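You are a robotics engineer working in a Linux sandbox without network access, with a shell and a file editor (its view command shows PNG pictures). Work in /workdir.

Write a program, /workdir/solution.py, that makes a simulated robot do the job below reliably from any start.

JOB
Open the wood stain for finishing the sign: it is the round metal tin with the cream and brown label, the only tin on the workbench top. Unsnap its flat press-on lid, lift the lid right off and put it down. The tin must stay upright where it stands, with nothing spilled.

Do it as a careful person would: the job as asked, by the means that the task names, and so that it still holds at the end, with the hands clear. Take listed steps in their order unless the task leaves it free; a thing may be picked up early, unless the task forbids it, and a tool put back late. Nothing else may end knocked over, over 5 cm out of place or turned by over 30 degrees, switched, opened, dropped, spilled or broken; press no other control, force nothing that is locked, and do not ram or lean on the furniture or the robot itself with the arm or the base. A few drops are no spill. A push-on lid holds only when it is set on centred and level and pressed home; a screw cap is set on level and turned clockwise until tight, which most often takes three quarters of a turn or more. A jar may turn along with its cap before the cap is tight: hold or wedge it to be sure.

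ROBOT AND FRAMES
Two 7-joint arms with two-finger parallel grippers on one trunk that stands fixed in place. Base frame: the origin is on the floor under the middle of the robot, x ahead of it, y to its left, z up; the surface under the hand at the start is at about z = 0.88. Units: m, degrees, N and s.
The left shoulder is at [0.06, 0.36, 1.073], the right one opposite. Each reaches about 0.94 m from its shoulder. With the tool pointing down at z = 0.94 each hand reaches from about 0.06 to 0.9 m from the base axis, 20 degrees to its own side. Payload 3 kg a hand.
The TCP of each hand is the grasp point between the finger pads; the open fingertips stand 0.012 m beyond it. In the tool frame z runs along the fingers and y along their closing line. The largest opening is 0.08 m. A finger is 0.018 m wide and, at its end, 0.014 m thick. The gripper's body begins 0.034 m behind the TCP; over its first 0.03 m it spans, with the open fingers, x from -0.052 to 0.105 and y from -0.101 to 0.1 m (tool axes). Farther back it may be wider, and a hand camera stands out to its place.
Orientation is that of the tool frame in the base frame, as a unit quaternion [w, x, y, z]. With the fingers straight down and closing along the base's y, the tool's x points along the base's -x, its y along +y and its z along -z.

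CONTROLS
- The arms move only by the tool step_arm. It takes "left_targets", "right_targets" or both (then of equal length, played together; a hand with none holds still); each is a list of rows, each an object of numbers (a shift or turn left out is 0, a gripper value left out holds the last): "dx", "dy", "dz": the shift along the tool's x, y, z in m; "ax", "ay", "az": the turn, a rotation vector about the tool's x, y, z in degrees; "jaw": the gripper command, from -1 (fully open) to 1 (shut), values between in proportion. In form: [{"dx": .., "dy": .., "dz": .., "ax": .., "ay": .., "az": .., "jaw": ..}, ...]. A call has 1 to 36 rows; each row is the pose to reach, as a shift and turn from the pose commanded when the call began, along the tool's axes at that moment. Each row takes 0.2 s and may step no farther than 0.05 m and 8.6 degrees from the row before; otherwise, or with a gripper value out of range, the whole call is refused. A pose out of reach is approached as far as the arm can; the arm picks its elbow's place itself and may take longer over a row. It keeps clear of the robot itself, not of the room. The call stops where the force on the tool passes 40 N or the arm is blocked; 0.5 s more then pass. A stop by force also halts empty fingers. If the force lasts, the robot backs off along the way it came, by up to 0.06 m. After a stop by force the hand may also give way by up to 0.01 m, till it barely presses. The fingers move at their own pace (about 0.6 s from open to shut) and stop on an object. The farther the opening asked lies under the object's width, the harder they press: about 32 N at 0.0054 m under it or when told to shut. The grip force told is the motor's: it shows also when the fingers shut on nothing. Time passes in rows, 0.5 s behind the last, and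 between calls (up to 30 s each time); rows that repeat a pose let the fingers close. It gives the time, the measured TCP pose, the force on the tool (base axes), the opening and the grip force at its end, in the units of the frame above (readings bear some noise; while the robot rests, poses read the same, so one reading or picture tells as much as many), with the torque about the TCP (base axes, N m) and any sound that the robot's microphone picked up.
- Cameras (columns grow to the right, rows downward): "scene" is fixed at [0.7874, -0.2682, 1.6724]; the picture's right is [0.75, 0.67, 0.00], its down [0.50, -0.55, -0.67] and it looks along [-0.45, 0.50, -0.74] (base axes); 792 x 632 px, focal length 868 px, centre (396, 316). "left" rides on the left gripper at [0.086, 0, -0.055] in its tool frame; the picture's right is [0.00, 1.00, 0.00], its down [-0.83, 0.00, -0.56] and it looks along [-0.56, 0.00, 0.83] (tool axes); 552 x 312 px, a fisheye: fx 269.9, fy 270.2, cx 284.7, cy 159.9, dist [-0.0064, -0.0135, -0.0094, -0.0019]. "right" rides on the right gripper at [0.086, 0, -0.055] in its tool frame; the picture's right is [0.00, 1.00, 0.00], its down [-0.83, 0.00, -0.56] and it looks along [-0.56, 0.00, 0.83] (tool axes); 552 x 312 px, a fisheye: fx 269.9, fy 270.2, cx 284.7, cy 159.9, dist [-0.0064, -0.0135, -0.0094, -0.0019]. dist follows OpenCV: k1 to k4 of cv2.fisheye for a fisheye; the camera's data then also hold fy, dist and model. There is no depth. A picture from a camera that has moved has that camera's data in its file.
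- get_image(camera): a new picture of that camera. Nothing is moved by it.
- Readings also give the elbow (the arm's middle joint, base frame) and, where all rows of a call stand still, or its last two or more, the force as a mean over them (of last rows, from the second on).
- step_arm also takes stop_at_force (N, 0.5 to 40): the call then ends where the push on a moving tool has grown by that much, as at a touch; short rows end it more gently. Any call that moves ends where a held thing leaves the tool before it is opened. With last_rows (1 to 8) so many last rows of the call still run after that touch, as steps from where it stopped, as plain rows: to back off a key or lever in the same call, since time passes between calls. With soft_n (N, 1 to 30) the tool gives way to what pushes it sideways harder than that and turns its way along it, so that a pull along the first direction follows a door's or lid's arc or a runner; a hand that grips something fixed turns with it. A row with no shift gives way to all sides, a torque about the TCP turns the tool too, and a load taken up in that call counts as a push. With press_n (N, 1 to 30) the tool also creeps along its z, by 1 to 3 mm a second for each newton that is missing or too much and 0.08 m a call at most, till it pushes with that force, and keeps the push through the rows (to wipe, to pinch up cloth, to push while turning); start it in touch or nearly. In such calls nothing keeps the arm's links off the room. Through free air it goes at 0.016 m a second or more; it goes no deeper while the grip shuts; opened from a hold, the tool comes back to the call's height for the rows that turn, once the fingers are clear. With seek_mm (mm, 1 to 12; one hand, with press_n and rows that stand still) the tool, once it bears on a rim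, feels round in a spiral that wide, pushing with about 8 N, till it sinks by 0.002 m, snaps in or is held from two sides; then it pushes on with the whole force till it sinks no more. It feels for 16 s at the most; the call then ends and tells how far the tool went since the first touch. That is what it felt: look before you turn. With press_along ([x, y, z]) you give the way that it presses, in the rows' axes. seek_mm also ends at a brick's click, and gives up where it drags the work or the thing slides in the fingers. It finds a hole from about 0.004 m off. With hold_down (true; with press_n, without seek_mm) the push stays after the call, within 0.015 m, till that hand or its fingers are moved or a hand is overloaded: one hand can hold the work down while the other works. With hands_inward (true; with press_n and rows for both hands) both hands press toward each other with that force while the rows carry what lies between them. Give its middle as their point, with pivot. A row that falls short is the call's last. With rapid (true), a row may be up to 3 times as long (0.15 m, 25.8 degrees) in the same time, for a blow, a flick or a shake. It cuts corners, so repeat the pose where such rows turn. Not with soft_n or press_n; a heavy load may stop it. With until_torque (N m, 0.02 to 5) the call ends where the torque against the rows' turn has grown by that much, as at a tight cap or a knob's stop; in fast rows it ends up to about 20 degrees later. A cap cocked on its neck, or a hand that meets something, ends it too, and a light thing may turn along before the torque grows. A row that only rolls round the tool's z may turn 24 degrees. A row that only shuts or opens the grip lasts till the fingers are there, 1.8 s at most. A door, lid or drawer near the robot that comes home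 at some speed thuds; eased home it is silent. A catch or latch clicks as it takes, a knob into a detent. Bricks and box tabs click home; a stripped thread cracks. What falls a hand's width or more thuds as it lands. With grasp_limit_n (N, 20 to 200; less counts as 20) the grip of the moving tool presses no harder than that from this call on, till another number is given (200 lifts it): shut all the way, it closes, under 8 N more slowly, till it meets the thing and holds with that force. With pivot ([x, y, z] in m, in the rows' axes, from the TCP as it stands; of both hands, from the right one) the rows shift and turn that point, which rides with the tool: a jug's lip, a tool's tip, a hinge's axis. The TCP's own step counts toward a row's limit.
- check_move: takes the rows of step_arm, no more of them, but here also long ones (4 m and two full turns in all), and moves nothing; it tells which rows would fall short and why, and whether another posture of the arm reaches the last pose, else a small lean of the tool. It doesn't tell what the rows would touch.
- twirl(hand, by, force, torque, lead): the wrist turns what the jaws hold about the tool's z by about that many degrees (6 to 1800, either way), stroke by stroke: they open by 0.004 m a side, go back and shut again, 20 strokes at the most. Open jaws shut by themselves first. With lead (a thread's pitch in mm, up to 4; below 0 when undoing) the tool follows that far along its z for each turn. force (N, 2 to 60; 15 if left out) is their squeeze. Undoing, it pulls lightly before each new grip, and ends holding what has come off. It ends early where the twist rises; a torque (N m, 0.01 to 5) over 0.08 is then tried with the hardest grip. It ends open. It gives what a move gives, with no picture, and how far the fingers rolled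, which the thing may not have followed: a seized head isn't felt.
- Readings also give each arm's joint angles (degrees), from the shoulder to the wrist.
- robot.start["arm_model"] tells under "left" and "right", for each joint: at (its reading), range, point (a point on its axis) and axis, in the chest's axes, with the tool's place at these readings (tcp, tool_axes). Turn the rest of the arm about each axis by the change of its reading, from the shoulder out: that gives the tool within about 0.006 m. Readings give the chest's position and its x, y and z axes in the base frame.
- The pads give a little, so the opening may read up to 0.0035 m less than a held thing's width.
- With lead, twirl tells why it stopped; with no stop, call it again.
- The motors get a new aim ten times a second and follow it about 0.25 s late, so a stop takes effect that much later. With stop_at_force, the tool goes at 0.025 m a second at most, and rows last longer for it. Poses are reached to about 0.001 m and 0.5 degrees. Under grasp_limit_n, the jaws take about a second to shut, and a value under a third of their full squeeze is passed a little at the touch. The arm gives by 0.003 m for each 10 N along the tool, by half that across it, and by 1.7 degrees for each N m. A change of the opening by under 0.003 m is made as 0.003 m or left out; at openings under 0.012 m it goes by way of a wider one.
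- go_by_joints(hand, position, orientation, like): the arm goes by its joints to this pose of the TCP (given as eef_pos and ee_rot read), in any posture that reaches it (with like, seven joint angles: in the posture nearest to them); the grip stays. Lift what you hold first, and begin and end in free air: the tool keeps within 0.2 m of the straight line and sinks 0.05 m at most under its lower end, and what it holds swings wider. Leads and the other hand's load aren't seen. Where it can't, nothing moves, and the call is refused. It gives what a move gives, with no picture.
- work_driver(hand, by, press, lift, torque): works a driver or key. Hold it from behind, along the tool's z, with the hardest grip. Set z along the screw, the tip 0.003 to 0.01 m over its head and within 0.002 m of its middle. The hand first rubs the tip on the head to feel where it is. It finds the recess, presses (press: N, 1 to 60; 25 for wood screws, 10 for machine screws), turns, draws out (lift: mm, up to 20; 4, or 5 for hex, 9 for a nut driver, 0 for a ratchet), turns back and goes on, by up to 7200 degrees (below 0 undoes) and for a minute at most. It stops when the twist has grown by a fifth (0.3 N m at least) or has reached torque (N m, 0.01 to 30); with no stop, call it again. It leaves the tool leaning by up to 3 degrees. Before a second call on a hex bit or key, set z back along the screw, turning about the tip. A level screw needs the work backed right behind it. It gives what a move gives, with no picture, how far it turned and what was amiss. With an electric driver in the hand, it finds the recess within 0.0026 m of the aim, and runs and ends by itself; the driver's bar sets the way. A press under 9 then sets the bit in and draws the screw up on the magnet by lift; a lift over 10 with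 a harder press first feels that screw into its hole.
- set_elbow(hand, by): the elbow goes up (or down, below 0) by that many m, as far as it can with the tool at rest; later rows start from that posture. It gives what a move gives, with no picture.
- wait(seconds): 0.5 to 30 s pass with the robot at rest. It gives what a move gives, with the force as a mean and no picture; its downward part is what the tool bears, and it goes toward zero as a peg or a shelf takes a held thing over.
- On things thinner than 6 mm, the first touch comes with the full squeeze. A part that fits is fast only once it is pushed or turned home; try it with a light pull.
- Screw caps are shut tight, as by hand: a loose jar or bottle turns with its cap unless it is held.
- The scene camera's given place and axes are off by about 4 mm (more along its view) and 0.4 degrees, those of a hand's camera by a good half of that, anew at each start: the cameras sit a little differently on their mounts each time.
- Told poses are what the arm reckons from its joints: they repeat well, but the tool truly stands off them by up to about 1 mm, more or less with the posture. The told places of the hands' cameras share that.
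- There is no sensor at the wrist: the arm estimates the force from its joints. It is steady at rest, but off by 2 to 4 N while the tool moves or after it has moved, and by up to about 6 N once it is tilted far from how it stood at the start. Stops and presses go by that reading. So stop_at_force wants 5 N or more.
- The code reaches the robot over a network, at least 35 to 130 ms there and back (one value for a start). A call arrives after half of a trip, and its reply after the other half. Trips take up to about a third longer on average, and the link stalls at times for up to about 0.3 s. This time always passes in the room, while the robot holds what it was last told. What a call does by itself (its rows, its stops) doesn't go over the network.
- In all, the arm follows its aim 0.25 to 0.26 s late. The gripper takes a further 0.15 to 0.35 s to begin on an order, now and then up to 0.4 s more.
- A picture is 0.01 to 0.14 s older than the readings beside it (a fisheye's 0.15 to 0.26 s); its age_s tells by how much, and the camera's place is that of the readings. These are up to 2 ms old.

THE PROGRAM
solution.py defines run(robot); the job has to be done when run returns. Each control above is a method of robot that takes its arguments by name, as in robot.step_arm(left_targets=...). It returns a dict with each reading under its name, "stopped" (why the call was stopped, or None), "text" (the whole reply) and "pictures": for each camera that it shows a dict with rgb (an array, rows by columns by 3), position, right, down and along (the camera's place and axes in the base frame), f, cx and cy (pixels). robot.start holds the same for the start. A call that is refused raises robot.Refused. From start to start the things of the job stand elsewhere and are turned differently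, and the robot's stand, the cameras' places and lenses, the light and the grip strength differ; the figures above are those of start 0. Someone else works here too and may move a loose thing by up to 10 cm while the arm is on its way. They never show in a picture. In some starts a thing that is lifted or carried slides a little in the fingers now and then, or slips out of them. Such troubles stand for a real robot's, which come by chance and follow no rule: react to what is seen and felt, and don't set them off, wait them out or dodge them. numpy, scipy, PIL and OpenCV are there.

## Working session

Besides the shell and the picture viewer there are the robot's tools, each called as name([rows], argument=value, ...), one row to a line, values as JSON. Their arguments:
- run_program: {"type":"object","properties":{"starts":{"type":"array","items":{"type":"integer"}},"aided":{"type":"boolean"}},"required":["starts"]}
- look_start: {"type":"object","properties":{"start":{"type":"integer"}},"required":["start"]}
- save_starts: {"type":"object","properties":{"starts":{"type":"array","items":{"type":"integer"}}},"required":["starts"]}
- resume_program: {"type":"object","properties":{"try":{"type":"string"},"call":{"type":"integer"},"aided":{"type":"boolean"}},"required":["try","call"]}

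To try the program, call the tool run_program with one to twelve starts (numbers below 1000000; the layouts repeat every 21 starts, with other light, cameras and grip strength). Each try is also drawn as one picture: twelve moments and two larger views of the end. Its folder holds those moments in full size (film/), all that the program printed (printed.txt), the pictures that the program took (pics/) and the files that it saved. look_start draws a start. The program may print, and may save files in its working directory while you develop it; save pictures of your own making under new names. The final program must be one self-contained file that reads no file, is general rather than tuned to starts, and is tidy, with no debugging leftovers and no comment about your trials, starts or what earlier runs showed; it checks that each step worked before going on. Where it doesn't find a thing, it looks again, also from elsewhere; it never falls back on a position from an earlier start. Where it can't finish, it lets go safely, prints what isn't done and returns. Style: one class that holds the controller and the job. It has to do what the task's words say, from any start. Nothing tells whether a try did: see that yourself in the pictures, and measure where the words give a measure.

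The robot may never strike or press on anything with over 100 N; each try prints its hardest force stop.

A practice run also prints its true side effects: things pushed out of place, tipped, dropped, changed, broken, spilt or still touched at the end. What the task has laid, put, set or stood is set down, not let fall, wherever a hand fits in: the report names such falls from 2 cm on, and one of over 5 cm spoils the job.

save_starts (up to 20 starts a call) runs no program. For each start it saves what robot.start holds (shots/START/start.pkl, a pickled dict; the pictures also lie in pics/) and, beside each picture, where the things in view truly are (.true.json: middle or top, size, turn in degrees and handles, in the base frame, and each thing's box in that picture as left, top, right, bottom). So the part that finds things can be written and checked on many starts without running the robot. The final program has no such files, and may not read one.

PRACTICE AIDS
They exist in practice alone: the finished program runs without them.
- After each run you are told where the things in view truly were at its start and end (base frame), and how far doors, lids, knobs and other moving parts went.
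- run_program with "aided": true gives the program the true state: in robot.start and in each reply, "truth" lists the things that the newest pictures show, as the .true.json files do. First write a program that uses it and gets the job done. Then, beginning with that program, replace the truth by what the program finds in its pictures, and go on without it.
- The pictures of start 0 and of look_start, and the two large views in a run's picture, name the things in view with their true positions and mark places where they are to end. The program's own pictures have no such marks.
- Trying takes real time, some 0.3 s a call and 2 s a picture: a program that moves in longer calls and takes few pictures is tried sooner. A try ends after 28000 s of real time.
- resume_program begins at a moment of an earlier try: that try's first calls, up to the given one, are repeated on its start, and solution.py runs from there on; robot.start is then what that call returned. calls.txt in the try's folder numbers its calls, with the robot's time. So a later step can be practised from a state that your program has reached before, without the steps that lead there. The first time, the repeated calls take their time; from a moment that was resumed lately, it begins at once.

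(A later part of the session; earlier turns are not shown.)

run_program(starts=[0,1,2,3], aided=true)

```text
start 0: the program ran to its end; ended at 21 s after 19 calls; force stops 0; side effects: stain tin/cap is still touched; picture: runs/013_start0/film.png
truly, at the start (base frame, m): wood stain tin middle [0.541, 0.048, 0.938], turned -9.0 degrees; lid middle [0.541, 0.048, 0.999], turned -9.0 degrees; pencil middle [0.57, -0.15, 0.884], turned -78.0 degrees; index card middle [0.63, -0.39, 0.881], turned -86.0 degrees; double-sided sign middle [0.683, 0.401, 0.886], turned -88.0 degrees; rubber stamp middle [0.77, -0.39, 0.919], turned -90.0 degrees; paint brush middle [0.72, 0.039, 0.888], turned -95.0 degrees
truly, at the end (base frame, m): wood stain tin middle [0.543, 0.048, 0.938], turned -10.0 degrees; lid middle [0.544, 0.052, 1.009], turned -11.0 degrees; pencil middle [0.57, -0.15, 0.884], turned -78.0 degrees; paint brush middle [0.72, 0.039, 0.888], turned -95.0 degrees; stirring rod middle [0.8, 0.039, 0.883], turned -85.0 degrees; double-sided sign middle [0.683, 0.401, 0.886], turned -88.0 degrees; paper cup middle [0.95, -0.021, 0.936], turned 0.0 degrees
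    truth wood stain tin [0.541, 0.048, 0.938] yaw -9.0 tilt 0 [0.88, 0.997]
    truth lid [0.541, 0.048, 0.999] yaw -9.0 tilt 0 [0.998, 1.001]
[free P=50] l x=0.0 r=54.1 z=998.0 F=[-0.6, 1.9, 1.2] | r x=0.4 r=54.2 z=997.7 F=[0.8, 2.0, 0.0] | half=54.12 
[lid] l x=0.0 r=49.3 z=998.2 F=[-3.1, 9.1, 1.2] | r x=0.8 r=49.5 z=998.0 F=[1.8, -5.0, -0.7] | half=49.38 
[0.9965] l x=0.0 r=49.3 z=997.8 F=[-3.7, 9.2, 3.1] | r x=0.8 r=49.6 z=997.6 F=[2.5, -4.8, 1.6] | half=49.42 
[r=0.0453] l x=0.2 r=49.2 z=997.8 F=[-3.6, 12.4, 3.1] | r x=0.9 r=49.5 z=997.5 F=[1.8, -7.8, 1.0] | half=49.33 
[r=0.0438] l x=0.5 r=48.9 z=997.9 F=[-3.9, 15.2, 2.7] | r x=1.5 r=49.6 z=997.9 F=[0.7, -10.6, 0.6] | half=49.23 
[r=0.0423] l x=0.5 r=48.8 z=997.9 F=[-3.6, 17.2, 2.5] | r x=1.5 r=49.6 z=997.9 F=[0.4, -12.3, 0.4] | half=49.18 
[r=0.0408] l x=1.0 r=48.6 z=998.0 F=[-4.2, 20.5, 4.9] | r x=2.2 r=49.4 z=997.6 F=[0.3, -16.8, 2.3] | half=48.98 
[r=0.0393] l x=1.4 r=48.5 z=998.0 F=[-4.7, 23.4, 4.7] | r x=2.7 r=49.3 z=997.6 F=[-1.1, -20.2, 2.2] | half=48.89 
[r=0.0378] l x=1.8 r=45.4 z=1000.4 F=[-3.8, 19.9, 9.2] | r x=3.0 r=45.9 z=1000.7 F=[1.5, -15.4, 8.6] | half=45.64 ['heard: pop']
    truth wood stain tin [0.544, 0.048, 0.938] yaw -9.0 tilt 0 [0.88, 0.997]
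    truth lid [0.547, 0.052, 1.003] yaw -8.0 tilt 12 [0.988, 1.019]
[ease] l x=-0.1 r=42.1 z=1004.1 F=[-1.7, 2.5, -0.2] | r x=-0.1 r=43.1 z=1003.6 F=[2.7, -1.1, -0.1] | half=42.58 
[up] l x=0.1 r=42.5 z=1039.9 F=[-2.2, 2.5, 0.9] | r x=-0.1 r=42.5 z=1039.8 F=[0.9, 0.5, -1.5] | half=42.47 
    truth wood stain tin [0.543, 0.048, 0.938] yaw -10.0 tilt 0 [0.88, 0.997]
    truth lid [0.544, 0.052, 1.009] yaw -11.0 tilt 40 [0.968, 1.049]

start 1: the program ran to its end; ended at 20 s after 18 calls; force stops 0; side effects: stain tin/cap is still touched; picture: runs/013_start1/film.png
truly, at the start (base frame, m): wood stain tin middle [0.527, -0.036, 0.938], turned 175.0 degrees; lid middle [0.527, -0.036, 0.999], turned 175.0 degrees; index card middle [0.63, -0.44, 0.881], turned -86.0 degrees; pencil middle [0.57, -0.2, 0.884], turned -78.0 degrees; rubber stamp middle [0.77, -0.44, 0.919], turned -90.0 degrees; double-sided sign middle [0.683, 0.315, 0.886], turned -88.0 degrees; paint brush middle [0.72, -0.047, 0.888], turned -95.0 degrees; steel parts dish middle [0.66, -0.64, 0.901], turned 0.0 degrees; stirring rod middle [0.8, -0.047, 0.883], turned -85.0 degrees
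truly, at the end (base frame, m): wood stain tin middle [0.528, -0.036, 0.938], turned 178.0 degrees; lid middle [0.529, -0.04, 1.01], turned 166.0 degrees; pencil middle [0.57, -0.2, 0.884], turned -78.0 degrees; paint brush middle [0.72, -0.047, 0.888], turned -95.0 degrees; stirring rod middle [0.8, -0.047, 0.883], turned -85.0 degrees; double-sided sign middle [0.683, 0.315, 0.886], turned -88.0 degrees; index card middle [0.63, -0.44, 0.881], turned -86.0 degrees; paper cup middle [0.95, -0.107, 0.936], turned 0.0 degrees
    truth wood stain tin [0.527, -0.036, 0.938] yaw 175.0 tilt 0 [0.88, 0.997]
    truth lid [0.527, -0.036, 0.999] yaw 175.0 tilt 0 [0.998, 1.001]
[free P=50] l x=-0.3 r=54.6 z=997.6 F=[0.1, -1.2, -0.6] | r x=-0.3 r=54.5 z=997.2 F=[-2.3, 0.0, 2.4] | half=54.53 
[lid] l x=0.6 r=49.9 z=998.2 F=[-1.8, 7.4, -1.3] | r x=0.9 r=49.6 z=997.7 F=[-2.4, -6.5, 2.8] | half=49.73 
[0.9965] l x=0.5 r=50.0 z=997.8 F=[-2.0, 6.0, 2.1] | r x=0.7 r=49.7 z=997.5 F=[-1.5, -5.2, 3.7] | half=49.83 
[r=0.0453] l x=1.1 r=49.9 z=997.9 F=[-2.8, 10.3, 3.5] | r x=0.8 r=49.5 z=997.6 F=[-2.3, -8.1, 4.1] | half=49.68 
[r=0.0438] l x=1.6 r=49.8 z=997.9 F=[-3.5, 12.6, 2.2] | r x=1.1 r=49.5 z=997.6 F=[-3.8, -12.0, 4.1] | half=49.63 
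[r=0.0423] l x=1.7 r=49.6 z=997.9 F=[-3.6, 16.5, 2.1] | r x=1.1 r=49.4 z=997.7 F=[-3.6, -15.5, 6.0] | half=49.48 
[r=0.0408] l x=1.6 r=49.4 z=997.9 F=[-3.9, 19.7, 2.1] | r x=1.6 r=49.4 z=997.7 F=[-4.1, -19.2, 5.9] | half=49.39 
[r=0.0393] l x=1.7 r=46.1 z=1000.1 F=[-2.5, 14.9, 7.7] | r x=2.1 r=47.3 z=999.7 F=[-4.6, -16.2, 10.0] | half=46.69 ['heard: pop']
    truth wood stain tin [0.528, -0.037, 0.938] yaw 176.0 tilt 0 [0.88, 0.997]
    truth lid [0.533, -0.043, 1.003] yaw 155.0 tilt 16 [0.982, 1.024]
[ease] l x=-0.2 r=42.8 z=1003.3 F=[1.2, 0.5, -0.5] | r x=-0.1 r=42.5 z=1003.9 F=[-1.9, -1.4, 2.7] | half=42.63 
[up] l x=0.0 r=42.5 z=1039.5 F=[0.3, -2.7, -1.4] | r x=-0.1 r=42.6 z=1038.9 F=[-1.9, -0.6, 1.8] | half=42.53 
    truth wood stain tin [0.528, -0.036, 0.938] yaw 178.0 tilt 0 [0.88, 0.997]
    truth lid [0.529, -0.04, 1.01] yaw 166.0 tilt 51 [0.952, 1.069]

start 2: the program ran to its end; ended at 21 s after 19 calls; force stops 0; side effects: stain tin is still touched; stain tin/cap is still touched; picture: runs/013_start2/film.png
truly, at the start (base frame, m): wood stain tin middle [0.527, 0.08, 0.938], turned 99.0 degrees; lid middle [0.527, 0.08, 0.999], turned 99.0 degrees; double-sided sign middle [0.683, 0.277, 0.886], turned -88.0 degrees; vice jaw middle [0.485, 0.62, 0.95], slid to -0.0 (shut 0.0, open 0.08); pencil middle [0.57, -0.2, 0.884], turned -78.0 degrees; vice screw bar middle [0.41, 0.62, 0.926], turned to -0.0 degrees (shut 0.0, open 200.0); paint brush middle [0.72, -0.085, 0.888], turned -95.0 degrees; stirring rod middle [0.8, -0.085, 0.883], turned -85.0 degrees
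truly, at the end (base frame, m): wood stain tin middle [0.532, 0.08, 0.938], turned 100.0 degrees; lid middle [0.532, 0.08, 0.999], turned 100.0 degrees; double-sided sign middle [0.683, 0.277, 0.886], turned -88.0 degrees; paint brush middle [0.72, -0.085, 0.888], turned -95.0 degrees; pencil middle [0.57, -0.2, 0.884], turned -78.0 degrees; stirring rod middle [0.8, -0.085, 0.883], turned -85.0 degrees
truly, parts that move: vice jaw slides from 0 (shut) to 80 (open) mm: -0 at the start, -0 to -0 on the way, -0 at the end; vice screw bar turns from 0 (shut) to 200 (open) degrees: -0 at the start, -0 to -0 on the way, -0 at the end
    truth wood stain tin [0.527, 0.08, 0.938] yaw 99.0 tilt 0 [0.88, 0.997]
    truth lid [0.527, 0.08, 0.999] yaw 99.0 tilt 0 [0.998, 1.001]
[free P=50] l x=-0.0 r=54.3 z=997.8 F=[-2.3, -0.5, 1.5] | r x=-0.1 r=54.2 z=997.7 F=[-0.7, -0.2, 0.2] | half=54.23 
[lid] l x=0.3 r=49.5 z=998.0 F=[-2.7, 6.3, 3.3] | r x=0.0 r=49.4 z=997.7 F=[-2.3, -8.3, -0.2] | half=49.43 
[0.9965] l x=0.5 r=49.9 z=997.4 F=[-2.4, 6.0, 5.6] | r x=0.3 r=49.5 z=997.4 F=[-2.2, -6.3, 0.9] | half=49.68 
[r=0.0453] l x=0.5 r=49.8 z=997.3 F=[-3.1, 8.2, 5.6] | r x=0.3 r=49.3 z=997.5 F=[-3.4, -10.4, 1.4] | half=49.53 
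[r=0.0438] l x=1.0 r=49.7 z=997.6 F=[-3.8, 12.8, 4.9] | r x=0.9 r=49.3 z=997.5 F=[-3.5, -12.2, 1.6] | half=49.48 
[r=0.0423] l x=1.6 r=49.2 z=997.5 F=[-3.8, 15.3, 4.2] | r x=1.2 r=49.1 z=997.5 F=[-4.5, -16.9, 3.5] | half=49.14 
[r=0.0408] l x=1.9 r=49.2 z=997.6 F=[-4.1, 19.6, 5.0] | r x=2.0 r=49.1 z=997.6 F=[-4.0, -19.3, 3.2] | half=49.14 
[r=0.0393] l x=2.0 r=49.2 z=997.6 F=[-4.4, 21.9, 5.1] | r x=2.1 r=49.1 z=997.6 F=[-4.4, -22.0, 3.3] | half=49.14 
[r=0.0378] l x=2.2 r=49.1 z=997.6 F=[-3.7, 24.0, 4.9] | r x=2.6 r=48.9 z=997.6 F=[-4.5, -24.1, 3.3] | half=48.99 
[r=0.0363] l x=3.0 r=48.9 z=997.5 F=[-3.8, 28.3, 4.3] | r x=3.0 r=48.9 z=997.7 F=[-4.5, -28.5, 3.4] | half=48.90 
[r=0.0348] l x=3.7 r=48.8 z=997.7 F=[-2.7, 29.8, 2.9] | r x=3.8 r=48.9 z=997.7 F=[-5.2, -31.0, 3.0] | half=48.85 
[r=0.0333] l x=3.9 r=48.8 z=997.7 F=[-1.7, 34.4, 2.4] | r x=4.5 r=48.7 z=997.7 F=[-4.7, -35.6, 3.1] | half=48.76 
[r=0.0318] l x=4.1 r=48.8 z=997.7 F=[-2.6, 36.9, 2.1] | r x=4.7 r=48.7 z=997.7 F=[-5.3, -38.0, 3.1] | half=48.76 
    truth wood stain tin [0.532, 0.08, 0.938] yaw 100.0 tilt 0 [0.88, 0.997]
    truth lid [0.532, 0.08, 0.999] yaw 100.0 tilt 0 [0.998, 1.001]

start 3: the program ran to its end; ended at 20 s after 18 calls; force stops 0; side effects: stain tin/cap is still touched; picture: runs/013_start3/film.png
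truly, at the start (base frame, m): wood stain tin middle [0.65, -0.057, 0.938], turned 0.0 degrees; double-sided sign middle [0.683, 0.145, 0.886], turned -88.0 degrees; lid middle [0.65, -0.057, 0.999], turned 0.0 degrees; pencil middle [0.57, -0.25, 0.884], turned -78.0 degrees; paint brush middle [0.72, -0.217, 0.888], turned -95.0 degrees; index card middle [0.63, -0.49, 0.881], turned -86.0 degrees; stirring rod middle [0.8, -0.217, 0.883], turned -85.0 degrees; rubber stamp middle [0.77, -0.49, 0.919], turned -90.0 degrees; vice jaw middle [0.485, 0.57, 0.95], slid to -0.0 (shut 0.0, open 0.08)
truly, at the end (base frame, m): wood stain tin middle [0.652, -0.057, 0.938], turned 0.0 degrees; lid middle [0.652, -0.063, 1.009], turned -3.0 degrees; paint brush middle [0.72, -0.217, 0.888], turned -95.0 degrees; double-sided sign middle [0.683, 0.145, 0.886], turned -88.0 degrees; pencil middle [0.57, -0.25, 0.884], turned -78.0 degrees; stirring rod middle [0.8, -0.217, 0.883], turned -85.0 degrees; glue bottle middle [0.98, 0.07, 0.967], turned -90.0 degrees; paper cup middle [0.95, -0.277, 0.936], turned 0.0 degrees; index card middle [0.63, -0.49, 0.881], turned -86.0 degrees; rubber stamp middle [0.77, -0.49, 0.919], turned -90.0 degrees; oil can middle [0.98, 0.28, 0.973], turned -80.0 degrees
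truly, parts that move: vice jaw slides from 0 (shut) to 80 (open) mm: -0 at the start, -0 to -0 on the way, -0 at the end
    truth wood stain tin [0.65, -0.057, 0.938] yaw 0.0 tilt 0 [0.88, 0.997]
    truth lid [0.65, -0.057, 0.999] yaw 0.0 tilt 0 [0.998, 1.001]
[free P=50] l x=0.0 r=54.0 z=997.7 F=[-0.8, -1.3, 0.1] | r x=-0.2 r=53.6 z=998.1 F=[-1.3, -1.1, 2.6] | half=53.78 
[lid] l x=0.4 r=50.1 z=998.3 F=[-2.0, 4.9, 0.1] | r x=0.5 r=49.8 z=998.6 F=[-1.6, -7.9, 1.6] | half=49.93 
[0.9965] l x=0.4 r=50.1 z=998.0 F=[-2.1, 5.5, 1.6] | r x=0.6 r=49.6 z=998.0 F=[-3.2, -9.1, 4.5] | half=49.83 
[r=0.0453] l x=1.1 r=49.9 z=998.1 F=[-2.7, 8.3, 1.9] | r x=0.6 r=49.5 z=998.1 F=[-3.4, -11.3, 4.2] | half=49.68 
[r=0.0438] l x=1.1 r=49.9 z=998.1 F=[-3.1, 11.4, 3.4] | r x=0.5 r=49.4 z=998.2 F=[-2.5, -12.7, 3.9] | half=49.63 
[r=0.0423] l x=1.6 r=49.8 z=998.0 F=[-3.9, 14.5, 3.6] | r x=1.2 r=49.6 z=998.2 F=[-3.3, -17.0, 5.0] | half=49.68 
[r=0.0408] l x=1.7 r=49.7 z=998.0 F=[-4.1, 16.3, 3.7] | r x=1.1 r=49.6 z=998.2 F=[-3.3, -17.9, 5.0] | half=49.63 
[r=0.0393] l x=2.3 r=47.1 z=1000.2 F=[-3.9, 16.2, 7.9] | r x=1.7 r=46.8 z=1000.1 F=[-2.0, -14.6, 8.6] | half=46.93 ['heard: pop']
    truth wood stain tin [0.652, -0.057, 0.938] yaw 0.0 tilt 0 [0.88, 0.997]
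    truth lid [0.653, -0.06, 1.004] yaw -1.0 tilt 9 [0.991, 1.017]
[ease] l x=-0.2 r=42.7 z=1004.4 F=[-2.5, 3.2, 0.7] | r x=-0.3 r=42.9 z=1004.0 F=[-1.3, -3.5, 2.5] | half=42.77 
[up] l x=-0.4 r=42.6 z=1039.8 F=[-0.8, 0.2, 0.2] | r x=-0.7 r=42.3 z=1040.3 F=[-1.3, -1.7, 0.4] | half=42.43 
    truth wood stain tin [0.652, -0.057, 0.938] yaw 0.0 tilt 0 [0.88, 0.997]
    truth lid [0.652, -0.063, 1.009] yaw -3.0 tilt 44 [0.965, 1.053]
```

```bash
cd /workdir && ls && ls my runs && cat my/lib.py && cat my/e11.py && cat my/p.sh
```

```text
my
pics
runs
shots
solution.py
start0
my:
a.png
b.png
crop.py
crop2.py
e1.py
e10.py
e11.py
e2.py
e3.py
e4.py
e5.py
e6.py
e7.py
e8.py
e9.py
grid.py
lib.py
p.sh
sheet.py

runs:
003_start0
004_start0
005_start0
006_start0
007_start0
007_start1
007_start2
008_start0
009_start0
010_start0
011_start0
012_start0
013_start0
013_start1
013_start2
013_start3
import numpy as np, cv2, json
from scipy.spatial.transform import Rotation as Rot
np.set_printoptions(precision=4, suppress=True, linewidth=200)
def q2R(q): return Rot.from_quat([q[1],q[2],q[3],q[0]]).as_matrix()
def R2q(R):
    q=Rot.from_matrix(R).as_quat(); return [float(q[3]),float(q[0]),float(q[1]),float(q[2])]
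def unit(v): v=np.array(v,float); return v/np.linalg.norm(v)
def frame(z,x):
    z=unit(z); x=np.array(x,float); x=unit(x-z*(x@z)); return np.column_stack([x,np.cross(z,x),z])
class Dev:
    def __init__(s,robot):
        s.r=robot; s.last=dict(robot.start); s.cmd={}; s.truth={}
        s.sync('left'); s.sync('right'); s.note(robot.start)
    def note(s,o):
        for k,v in o.items():
            s.last[k]=v
        t=o.get('truth')
        if t:
            if isinstance(t,dict): t=t.get('things',t)
            for a in t: s.truth[a['name']]=a
    def pose(s,h): return np.array(s.last[h+'_eef_pos'],float), q2R(s.last[h+'_ee_rot'])
    def sync(s,h): s.cmd[h]=s.pose(h)
    def rows(s,h,path,jaw=None):
        p0,R0=s.cmd[h]; out=[]
        for i,(p,R) in enumerate(path):
            d=R0.T@(p-p0); a=Rot.from_matrix(R0.T@R).as_rotvec(degrees=True)
            row=dict(dx=d[0],dy=d[1],dz=d[2],ax=a[0],ay=a[1],az=a[2])
            j=jaw[i] if isinstance(jaw,(list,np.ndarray)) else jaw
            if j is not None: row['jaw']=j
            out.append({k:float(v) for k,v in row.items()})
        return out
    def move(s,left=None,right=None,jaw=None,step=0.04,turn=7.5,n=None,hold=0,say=None,**kw):
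        goals={h:g for h,g in (('left',left),('right',right)) if g is not None}
        N=1
        for h,(p,R) in goals.items():
            p0,R0=s.cmd[h]
            N=max(N,int(np.ceil(np.linalg.norm(p-p0)/step)),int(np.ceil(np.degrees(Rot.from_matrix(R0.T@R).magnitude())/turn)))
        if n: N=max(N,n)
        paths={}
        for h,(p,R) in goals.items():
            p0,R0=s.cmd[h]; rv=Rot.from_matrix(R0.T@R).as_rotvec()
            paths[h]=[(p0+(np.array(p)-p0)*t,R0@Rot.from_rotvec(rv*t).as_matrix()) for t in list(np.arange(1,N+1)/N)+[1.0]*hold]
        for k in range(0,N+hold,36):
            args={h+'_targets':s.rows(h,paths[h][k:k+36],jaw.get(h) if isinstance(jaw,dict) else jaw) for h in goals}
            o=s.r.step_arm(**args,**kw); s.note(o)
            for h in goals:
                if o['stopped'] or 'press_n' in kw or 'soft_n' in kw: s.sync(h)
                else: s.cmd[h]=paths[h][k:k+36][-1]
            if o['stopped']: print('STOP',o['stopped']); break
        if say: s.show(say)
        return o
    def show(s,tag,full=False):
        L=s.last
        print(f"[{tag}] t={L['time']}",' | '.join(f"{h[0]} p={np.array(L[h+'_eef_pos'])} F={np.array(L[h+'_ft_force'])} g={L[h+'_finger_gap']} gf={L[h+'_grip_force']}" for h in ('left','right')))
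        extra=[l for l in L['text'].split('\n') if not l.startswith(('time','left_','right_','chest'))]
        if extra: print('     ',extra)
        if full: print(L['text'])
    def pic(s,c):
        o=s.r.get_image(camera=c); s.note(o); return o['pictures'][c]
    def tr(s):
        for n in ('wood stain tin','lid'):
            a=s.truth.get(n)
            if a: print('    truth',n,a['centre'],'yaw',a['yaw'],'tilt',a['tilt'],a['foot_top_z'])
    def short(s,tag):
        L=s.last
        t=f"[{tag}] "
        for h in ('left','right'):
            p=np.array(L[h+'_eef_pos']); e=(p-s.cmd[h][0])*1000
            t+=f"{h[0]} p={p} e={np.round(e,1)} F={np.array(L[h+'_ft_force'])} g={L[h+'_finger_gap']} | "
        extra=[l for l in L['text'].split('\n') if not l.startswith(('time','left','right','chest'))]
        print(t,extra if extra else '')
def side(c,h,pitch,dist,z,yaw=0):
    """tip-face centre at horizontal distance dist from c, height z"""
    s=1 if h=='left' else -1
    a=np.radians(pitch); b=np.radians(yaw)
    u=s*np.array([-np.sin(b),np.cos(b),0])
    zt=-u*np.cos(a)+np.array([0,0,-np.sin(a)])
    tip=np.array([c[0],c[1],z])+u*dist
    return tip-0.012*zt, frame(zt,[0,0,1])
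def wedge(c,h,pitch,dist,z,yaw=0,flip=True):
    """inner upper fingertip corner at horizontal distance dist from c, height z"""
    s=1 if h=='left' else -1
    a=np.radians(pitch); b=np.radians(yaw)
    u=s*np.array([-np.sin(b),np.cos(b),0])
    zt=-u*np.cos(a)+np.array([0,0,-np.sin(a)])
    up=-u*np.sin(a)+np.array([0,0,np.cos(a)])
    tip=np.array([c[0],c[1],z])+u*dist
    return tip-0.012*zt-0.0085*up, frame(zt,-up if flip else up)
def corner(d,h,c,flip=True):
    p,R=d.pose(h); q=p+R@np.array([-0.0085 if flip else 0.0085,0,0.012])
    return q
def wshow(d,c,tag,flip=True):
    t=f'[{tag}] '
    for h in ('left','right'):
        q=corner(d,h,c,flip); t+=f"{h[0]} x={(q[0]-c[0])*1000:.1f} r={abs(q[1]-c[1])*1000:.1f} z={q[2]*1000:.1f} F={d.last[h+'_ft_force']} | "
    t+=f"half={(corner(d,'left',c,flip)[1]-corner(d,'right',c,flip)[1])*500:.2f}"
    print(t,[l for l in d.last['text'].split('\n') if not l.startswith(('time','left','right','chest'))] or '')
def run(robot):
    d=Dev(robot); d.tr()
    P=50; FL=False; GAP=0.03
    c=np.array(d.truth['lid']['centre'])
    def both(dist,z,yaw=0,**kw): return d.move(left=wedge(c,'left',P,dist,z,yaw,FL),right=wedge(c,'right',P,dist,z,yaw,FL),**kw)
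    both(0.13,1.12,jaw=1-GAP/0.04); both(0.07,1.02); d.pic('left')
    c=np.array(d.truth['lid']['centre'])
    r0=np.sqrt(0.0515**2-(GAP/2)**2)
    both(r0+0.005,0.998,hold=2); wshow(d,c,f'free P={P}',FL); d.pic('left'); d.pic('scene')
    both(r0-0.0025,0.998,n=6,hold=2); wshow(d,c,'lid',FL)
    z=0.9965
    both(r0-0.0025,z,hold=2); wshow(d,c,f'{z:.4f}',FL)
    for r in np.arange(r0-0.004,r0-0.0175,-0.0015):
        o=both(r,z,hold=2); wshow(d,c,f'r={r:.4f}',FL)
        if o['stopped'] or 'pop' in o['text']: break
    d.pic('left'); d.tr()
    if 'pop' not in o['text']: return
    both(r0-0.007,1.004,n=4,hold=1); wshow(d,c,'ease',FL)
    both(r0-0.007,1.04,n=8,hold=1); wshow(d,c,'up',FL); d.pic('left'); d.pic('scene'); d.tr()
#!/bin/bash
d=$(ls -d runs/* | sort | tail -1); echo $d; cat $d/printed.txt
```

View /workdir/start0/pics/000_scene.png

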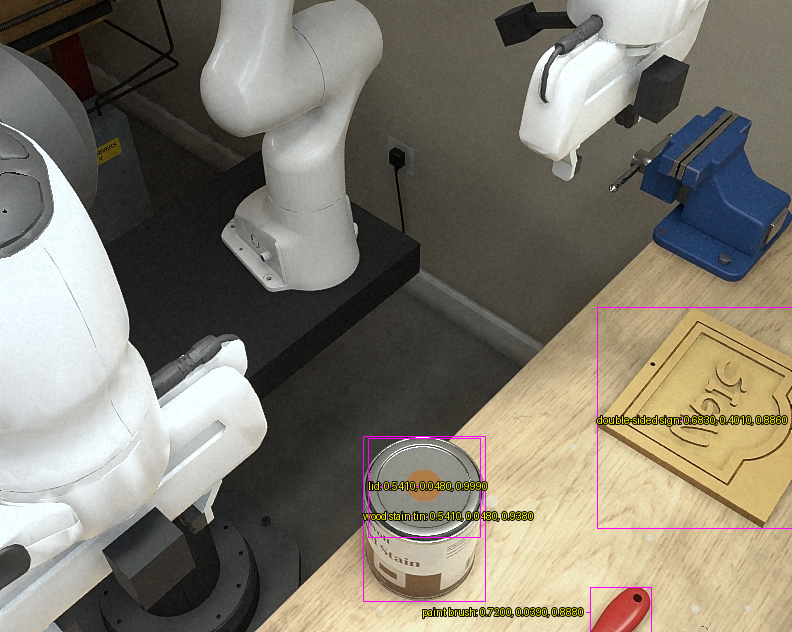

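```bash
cd /workdir && cat my/e10.py && cat runs/012_start0/printed.txt && for s in 0 2; do cat runs/013_start$s/printed.txt; done
```

```text
def run(robot):
    d=Dev(robot); d.tr()
    for P in (50,60,70):
        c=np.array(d.truth['lid']['centre'])
        def both(dist,z,yaw=0,**kw): return d.move(left=wedge(c,'left',P,dist,z,yaw),right=wedge(c,'right',P,dist,z,yaw),**kw)
        if P==50: both(0.13,1.12,jaw=1); both(0.07,1.02)
        both(0.056,0.998,hold=2); wshow(d,c,f'free P={P}')
        both(0.049,0.998,n=6,hold=2); wshow(d,c,'lid')
        for z in (0.997,0.996):
            both(0.049,z,hold=2); wshow(d,c,f'{z:.4f}')
        for r in np.arange(0.046,0.033,-0.003):
            o=both(r,z,n=2,hold=2); wshow(d,c,f'r={r:.4f}')
            if o['stopped']: break
        d.pic('right'); d.tr()
        if o['stopped']: break
        for z in (0.997,0.998,0.999,1.0,1.001):
            o=both(r,z,hold=2); wshow(d,c,f'{z:.4f}')
        d.pic('right'); d.tr()
        both(0.06,z,n=6)
        d.pic('right'); d.tr()
    truth wood stain tin [0.541, 0.048, 0.938] yaw -9.0 tilt 0 [0.88, 0.997]
    truth lid [0.541, 0.048, 0.999] yaw -9.0 tilt 0 [0.998, 1.001]
[free P=50] l x=-0.4 r=55.4 z=998.2 F=[-0.9, 2.2, 1.3] | r x=-0.4 r=56.0 z=998.5 F=[1.4, 2.3, 0.4] | half=55.66 
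[lid] l x=0.6 r=51.7 z=998.7 F=[-0.9, 8.2, 2.0] | r x=0.5 r=52.0 z=997.7 F=[0.8, -5.3, -0.4] | half=51.82 
[0.9970] l x=0.6 r=51.4 z=998.0 F=[-1.2, 9.6, 1.9] | r x=1.3 r=51.6 z=997.2 F=[1.3, -6.9, 0.6] | half=51.47 
[0.9960] l x=0.7 r=51.4 z=997.6 F=[-1.0, 9.7, 2.8] | r x=1.2 r=51.7 z=997.2 F=[1.3, -5.8, 1.4] | half=51.52 
[r=0.0460] l x=0.9 r=51.3 z=997.7 F=[-1.6, 14.1, 3.6] | r x=1.4 r=51.5 z=997.3 F=[1.3, -11.5, 1.4] | half=51.38 
[r=0.0430] l x=2.3 r=48.2 z=1000.2 F=[-3.1, 13.2, 9.0] | r x=2.2 r=49.3 z=999.4 F=[2.5, -13.7, 7.5] | half=48.73 ['heard: pop']
[r=0.0400] l x=2.6 r=47.1 z=1001.2 F=[-2.8, 17.3, 10.5] | r x=2.2 r=47.6 z=1000.9 F=[1.0, -15.0, 9.0] | half=47.33 
[r=0.0370] l x=2.9 r=46.2 z=1002.0 F=[-3.0, 22.2, 11.7] | r x=3.0 r=46.3 z=1001.6 F=[0.3, -19.4, 10.7] | half=46.24 
[r=0.0340] l x=3.1 r=45.7 z=1002.4 F=[-5.2, 26.7, 13.0] | r x=3.1 r=45.3 z=1002.3 F=[-1.6, -24.0, 12.3] | half=45.50 
    truth wood stain tin [0.541, 0.048, 0.938] yaw -10.0 tilt 0 [0.88, 0.997]
    truth lid [0.542, 0.048, 1.012] yaw -11.0 tilt 0 [1.01, 1.014]
[0.9970] l x=3.4 r=45.1 z=1003.0 F=[-4.6, 25.6, 11.5] | r x=3.1 r=45.3 z=1002.3 F=[0.4, -23.5, 9.1] | half=45.21 
[0.9980] l x=3.5 r=44.6 z=1003.3 F=[-2.9, 24.1, 10.8] | r x=3.2 r=44.9 z=1002.7 F=[1.1, -22.4, 7.9] | half=44.76 
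[0.9990] l x=3.6 r=43.5 z=1003.9 F=[-1.7, 23.1, 9.6] | r x=3.3 r=44.7 z=1002.6 F=[1.1, -22.0, 8.0] | half=44.11 
[1.0000] l x=3.6 r=43.0 z=1004.3 F=[-1.5, 20.8, 8.9] | r x=3.4 r=43.9 z=1003.2 F=[0.8, -19.9, 6.6] | half=43.46 
[1.0010] l x=3.5 r=42.2 z=1005.3 F=[-1.2, 18.1, 8.1] | r x=3.4 r=43.3 z=1004.0 F=[2.8, -18.1, 6.1] | half=42.76 
    truth wood stain tin [0.541, 0.048, 0.938] yaw -10.0 tilt 0 [0.88, 0.997]
    truth lid [0.542, 0.046, 1.018] yaw -11.0 tilt 1 [1.015, 1.021]
    truth wood stain tin [0.54, 0.048, 0.938] yaw -11.0 tilt 0 [0.88, 0.997]
    truth lid [0.539, 0.045, 0.999] yaw -11.0 tilt 0 [0.997, 1.0]
[free P=60] l x=-0.3 r=55.8 z=998.4 F=[0.0, 2.2, 0.6] | r x=0.4 r=55.6 z=998.5 F=[1.4, 1.5, -0.5] | half=55.73 
[lid] l x=1.4 r=51.4 z=999.4 F=[-1.0, 7.0, 3.0] | r x=0.5 r=51.9 z=998.1 F=[0.5, -5.7, -0.3] | half=51.69 
[0.9970] l x=0.5 r=50.3 z=999.6 F=[-0.6, 6.0, 5.8] | r x=-0.4 r=48.9 z=997.2 F=[0.0, -2.2, 0.6] | half=49.63 
[0.9960] l x=0.7 r=50.3 z=999.7 F=[-2.5, 5.7, 7.2] | r x=-0.4 r=49.0 z=997.1 F=[0.6, -1.9, 2.4] | half=49.67 
[r=0.0460] l x=1.1 r=49.1 z=1000.5 F=[-1.4, 8.8, 8.9] | r x=-0.1 r=48.4 z=997.5 F=[-0.8, -6.9, 3.6] | half=48.78 
[r=0.0430] l x=1.5 r=47.0 z=1001.6 F=[-1.1, 11.8, 9.7] | r x=0.6 r=46.7 z=998.7 F=[-0.8, -9.9, 6.4] | half=46.88 
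[r=0.0400] l x=2.0 r=45.7 z=1002.2 F=[-1.9, 14.7, 11.1] | r x=1.1 r=45.4 z=999.2 F=[-1.7, -13.5, 7.3] | half=45.54 
[r=0.0370] l x=2.1 r=45.5 z=1002.3 F=[-4.5, 21.2, 11.7] | r x=1.5 r=43.5 z=1000.4 F=[-0.9, -15.6, 7.9] | half=44.49 
[r=0.0340] l x=2.6 r=44.9 z=1002.3 F=[-4.0, 27.1, 11.8] | r x=2.0 r=43.5 z=1000.6 F=[-3.5, -23.6, 8.5] | half=44.19 
    truth wood stain tin [0.541, 0.048, 0.938] yaw -11.0 tilt 0 [0.88, 0.997]
    truth lid [0.542, 0.045, 1.016] yaw -11.0 tilt 2 [1.013, 1.02]
[0.9970] l x=2.7 r=44.8 z=1002.3 F=[-5.0, 28.2, 9.9] | r x=2.3 r=43.7 z=1000.5 F=[-3.6, -23.5, 8.6] | half=44.24 
[0.9980] l x=2.7 r=44.7 z=1002.3 F=[-2.3, 26.4, 7.2] | r x=2.4 r=43.6 z=1000.6 F=[-3.0, -24.8, 6.6] | half=44.18 
[0.9990] l x=2.7 r=44.7 z=1002.4 F=[-2.2, 26.5, 5.6] | r x=2.4 r=43.5 z=1000.6 F=[-0.3, -22.7, 4.2] | half=44.13 
[1.0000] l x=2.7 r=44.8 z=1002.4 F=[-1.6, 26.5, 3.3] | r x=2.3 r=43.5 z=1000.7 F=[-0.1, -22.6, 2.4] | half=44.13 
[1.0010] l x=2.7 r=44.6 z=1002.5 F=[-1.1, 26.2, 1.8] | r x=2.3 r=43.6 z=1001.0 F=[-0.1, -23.4, 0.1] | half=44.12 
    truth wood stain tin [0.541, 0.048, 0.938] yaw -11.0 tilt 0 [0.88, 0.997]
    truth lid [0.542, 0.045, 1.016] yaw -11.0 tilt 2 [1.013, 1.02]
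    truth wood stain tin [0.541, 0.047, 0.938] yaw -10.0 tilt 0 [0.88, 0.997]
    truth lid [0.539, 0.042, 0.999] yaw -12.0 tilt 0 [0.997, 1.0]
[free P=70] l x=0.4 r=55.7 z=998.1 F=[-0.9, 3.0, 1.9] | r x=-0.1 r=56.6 z=998.4 F=[0.7, 0.5, -2.2] | half=56.17 
[lid] l x=0.9 r=51.7 z=999.1 F=[-1.9, 9.1, 3.1] | r x=0.6 r=51.5 z=998.2 F=[0.0, -6.5, -1.4] | half=51.64 
[0.9970] l x=0.9 r=51.8 z=999.1 F=[-1.8, 9.5, 3.0] | r x=-0.0 r=51.3 z=996.7 F=[0.9, -7.3, -0.2] | half=51.59 
[0.9960] l x=0.5 r=49.5 z=999.5 F=[-1.4, 4.6, 6.4] | r x=-0.7 r=49.6 z=996.0 F=[1.7, 0.4, -1.0] | half=49.56 
[r=0.0460] l x=0.9 r=48.6 z=999.7 F=[-2.1, 9.1, 6.8] | r x=0.5 r=48.7 z=996.2 F=[0.3, -6.6, -0.5] | half=48.67 
[r=0.0430] l x=1.3 r=46.4 z=1000.5 F=[-2.1, 12.4, 9.3] | r x=0.5 r=48.4 z=996.7 F=[1.7, -12.6, -0.2] | half=47.43 
[r=0.0400] l x=2.1 r=44.9 z=1001.8 F=[-2.2, 15.2, 11.1] | r x=1.7 r=46.7 z=997.4 F=[0.8, -16.7, -0.2] | half=45.79 
[r=0.0370] l x=2.1 r=43.6 z=1002.5 F=[-1.5, 19.4, 12.0] | r x=2.6 r=45.7 z=997.6 F=[-0.5, -20.4, 0.6] | half=44.65 
[r=0.0340] l x=2.3 r=42.4 z=1003.1 F=[-0.1, 21.3, 12.3] | r x=3.4 r=44.7 z=998.8 F=[1.8, -24.5, 3.3] | half=43.55 
    truth wood stain tin [0.542, 0.048, 0.94] yaw -9.0 tilt 2 [0.88, 1.0]
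    truth lid [0.541, 0.046, 1.002] yaw -9.0 tilt 6 [0.994, 1.01]
[0.9970] l x=-0.4 r=34.2 z=997.0 F=[0.0, 1.3, 0.4] | r x=-0.5 r=34.1 z=997.6 F=[1.6, -0.2, 1.1] | half=34.16 
[0.9980] l x=-0.4 r=34.3 z=998.2 F=[0.0, 1.8, -0.2] | r x=-0.4 r=34.4 z=998.3 F=[1.5, -0.5, -1.3] | half=34.37 
[0.9990] l x=-0.3 r=34.4 z=999.2 F=[-0.3, 1.5, 0.3] | r x=-0.3 r=34.5 z=999.7 F=[1.5, 0.5, -1.5] | half=34.47 
[1.0000] l x=-0.5 r=34.2 z=1000.1 F=[-0.4, 0.7, 0.4] | r x=-0.4 r=34.5 z=999.6 F=[1.5, 0.5, -1.5] | half=34.37 
[1.0010] l x=-0.3 r=34.3 z=1001.1 F=[-0.9, 0.9, 0.8] | r x=-0.6 r=34.2 z=1000.5 F=[1.4, 0.6, -1.1] | half=34.27 
    truth wood stain tin [0.541, 0.058, 0.938] yaw -10.0 tilt 0 [0.88, 0.997]
    truth lid [0.542, 0.051, 1.004] yaw -7.0 tilt 18 [0.983, 1.024]
    truth wood stain tin [0.539, 0.07, 0.938] yaw -13.0 tilt 0 [0.88, 0.997]
    truth lid [0.539, 0.06, 1.0] yaw -10.0 tilt 3 [0.994, 1.005]
    truth wood stain tin [0.541, 0.048, 0.938] yaw -9.0 tilt 0 [0.88, 0.997]
    truth lid [0.541, 0.048, 0.999] yaw -9.0 tilt 0 [0.998, 1.001]
[free P=50] l x=0.0 r=54.1 z=998.0 F=[-0.6, 1.9, 1.2] | r x=0.4 r=54.2 z=997.7 F=[0.8, 2.0, 0.0] | half=54.12 
[lid] l x=0.0 r=49.3 z=998.2 F=[-3.1, 9.1, 1.2] | r x=0.8 r=49.5 z=998.0 F=[1.8, -5.0, -0.7] | half=49.38 
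[0.9965] l x=0.0 r=49.3 z=997.8 F=[-3.7, 9.2, 3.1] | r x=0.8 r=49.6 z=997.6 F=[2.5, -4.8, 1.6] | half=49.42 
[r=0.0453] l x=0.2 r=49.2 z=997.8 F=[-3.6, 12.4, 3.1] | r x=0.9 r=49.5 z=997.5 F=[1.8, -7.8, 1.0] | half=49.33 
[r=0.0438] l x=0.5 r=48.9 z=997.9 F=[-3.9, 15.2, 2.7] | r x=1.5 r=49.6 z=997.9 F=[0.7, -10.6, 0.6] | half=49.23 
[r=0.0423] l x=0.5 r=48.8 z=997.9 F=[-3.6, 17.2, 2.5] | r x=1.5 r=49.6 z=997.9 F=[0.4, -12.3, 0.4] | half=49.18 
[r=0.0408] l x=1.0 r=48.6 z=998.0 F=[-4.2, 20.5, 4.9] | r x=2.2 r=49.4 z=997.6 F=[0.3, -16.8, 2.3] | half=48.98 
[r=0.0393] l x=1.4 r=48.5 z=998.0 F=[-4.7, 23.4, 4.7] | r x=2.7 r=49.3 z=997.6 F=[-1.1, -20.2, 2.2] | half=48.89 
[r=0.0378] l x=1.8 r=45.4 z=1000.4 F=[-3.8, 19.9, 9.2] | r x=3.0 r=45.9 z=1000.7 F=[1.5, -15.4, 8.6] | half=45.64 ['heard: pop']
    truth wood stain tin [0.544, 0.048, 0.938] yaw -9.0 tilt 0 [0.88, 0.997]
    truth lid [0.547, 0.052, 1.003] yaw -8.0 tilt 12 [0.988, 1.019]
[ease] l x=-0.1 r=42.1 z=1004.1 F=[-1.7, 2.5, -0.2] | r x=-0.1 r=43.1 z=1003.6 F=[2.7, -1.1, -0.1] | half=42.58 
[up] l x=0.1 r=42.5 z=1039.9 F=[-2.2, 2.5, 0.9] | r x=-0.1 r=42.5 z=1039.8 F=[0.9, 0.5, -1.5] | half=42.47 
    truth wood stain tin [0.543, 0.048, 0.938] yaw -10.0 tilt 0 [0.88, 0.997]
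    truth lid [0.544, 0.052, 1.009] yaw -11.0 tilt 40 [0.968, 1.049]
    truth wood stain tin [0.527, 0.08, 0.938] yaw 99.0 tilt 0 [0.88, 0.997]
    truth lid [0.527, 0.08, 0.999] yaw 99.0 tilt 0 [0.998, 1.001]
[free P=50] l x=-0.0 r=54.3 z=997.8 F=[-2.3, -0.5, 1.5] | r x=-0.1 r=54.2 z=997.7 F=[-0.7, -0.2, 0.2] | half=54.23 
[lid] l x=0.3 r=49.5 z=998.0 F=[-2.7, 6.3, 3.3] | r x=0.0 r=49.4 z=997.7 F=[-2.3, -8.3, -0.2] | half=49.43 
[0.9965] l x=0.5 r=49.9 z=997.4 F=[-2.4, 6.0, 5.6] | r x=0.3 r=49.5 z=997.4 F=[-2.2, -6.3, 0.9] | half=49.68 
[r=0.0453] l x=0.5 r=49.8 z=997.3 F=[-3.1, 8.2, 5.6] | r x=0.3 r=49.3 z=997.5 F=[-3.4, -10.4, 1.4] | half=49.53 
[r=0.0438] l x=1.0 r=49.7 z=997.6 F=[-3.8, 12.8, 4.9] | r x=0.9 r=49.3 z=997.5 F=[-3.5, -12.2, 1.6] | half=49.48 
[r=0.0423] l x=1.6 r=49.2 z=997.5 F=[-3.8, 15.3, 4.2] | r x=1.2 r=49.1 z=997.5 F=[-4.5, -16.9, 3.5] | half=49.14 
[r=0.0408] l x=1.9 r=49.2 z=997.6 F=[-4.1, 19.6, 5.0] | r x=2.0 r=49.1 z=997.6 F=[-4.0, -19.3, 3.2] | half=49.14 
[r=0.0393] l x=2.0 r=49.2 z=997.6 F=[-4.4, 21.9, 5.1] | r x=2.1 r=49.1 z=997.6 F=[-4.4, -22.0, 3.3] | half=49.14 
[r=0.0378] l x=2.2 r=49.1 z=997.6 F=[-3.7, 24.0, 4.9] | r x=2.6 r=48.9 z=997.6 F=[-4.5, -24.1, 3.3] | half=48.99 
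[r=0.0363] l x=3.0 r=48.9 z=997.5 F=[-3.8, 28.3, 4.3] | r x=3.0 r=48.9 z=997.7 F=[-4.5, -28.5, 3.4] | half=48.90 
[r=0.0348] l x=3.7 r=48.8 z=997.7 F=[-2.7, 29.8, 2.9] | r x=3.8 r=48.9 z=997.7 F=[-5.2, -31.0, 3.0] | half=48.85 
[r=0.0333] l x=3.9 r=48.8 z=997.7 F=[-1.7, 34.4, 2.4] | r x=4.5 r=48.7 z=997.7 F=[-4.7, -35.6, 3.1] | half=48.76 
[r=0.0318] l x=4.1 r=48.8 z=997.7 F=[-2.6, 36.9, 2.1] | r x=4.7 r=48.7 z=997.7 F=[-5.3, -38.0, 3.1] | half=48.76 
    truth wood stain tin [0.532, 0.08, 0.938] yaw 100.0 tilt 0 [0.88, 0.997]
    truth lid [0.532, 0.08, 0.999] yaw 100.0 tilt 0 [0.998, 1.001]
```

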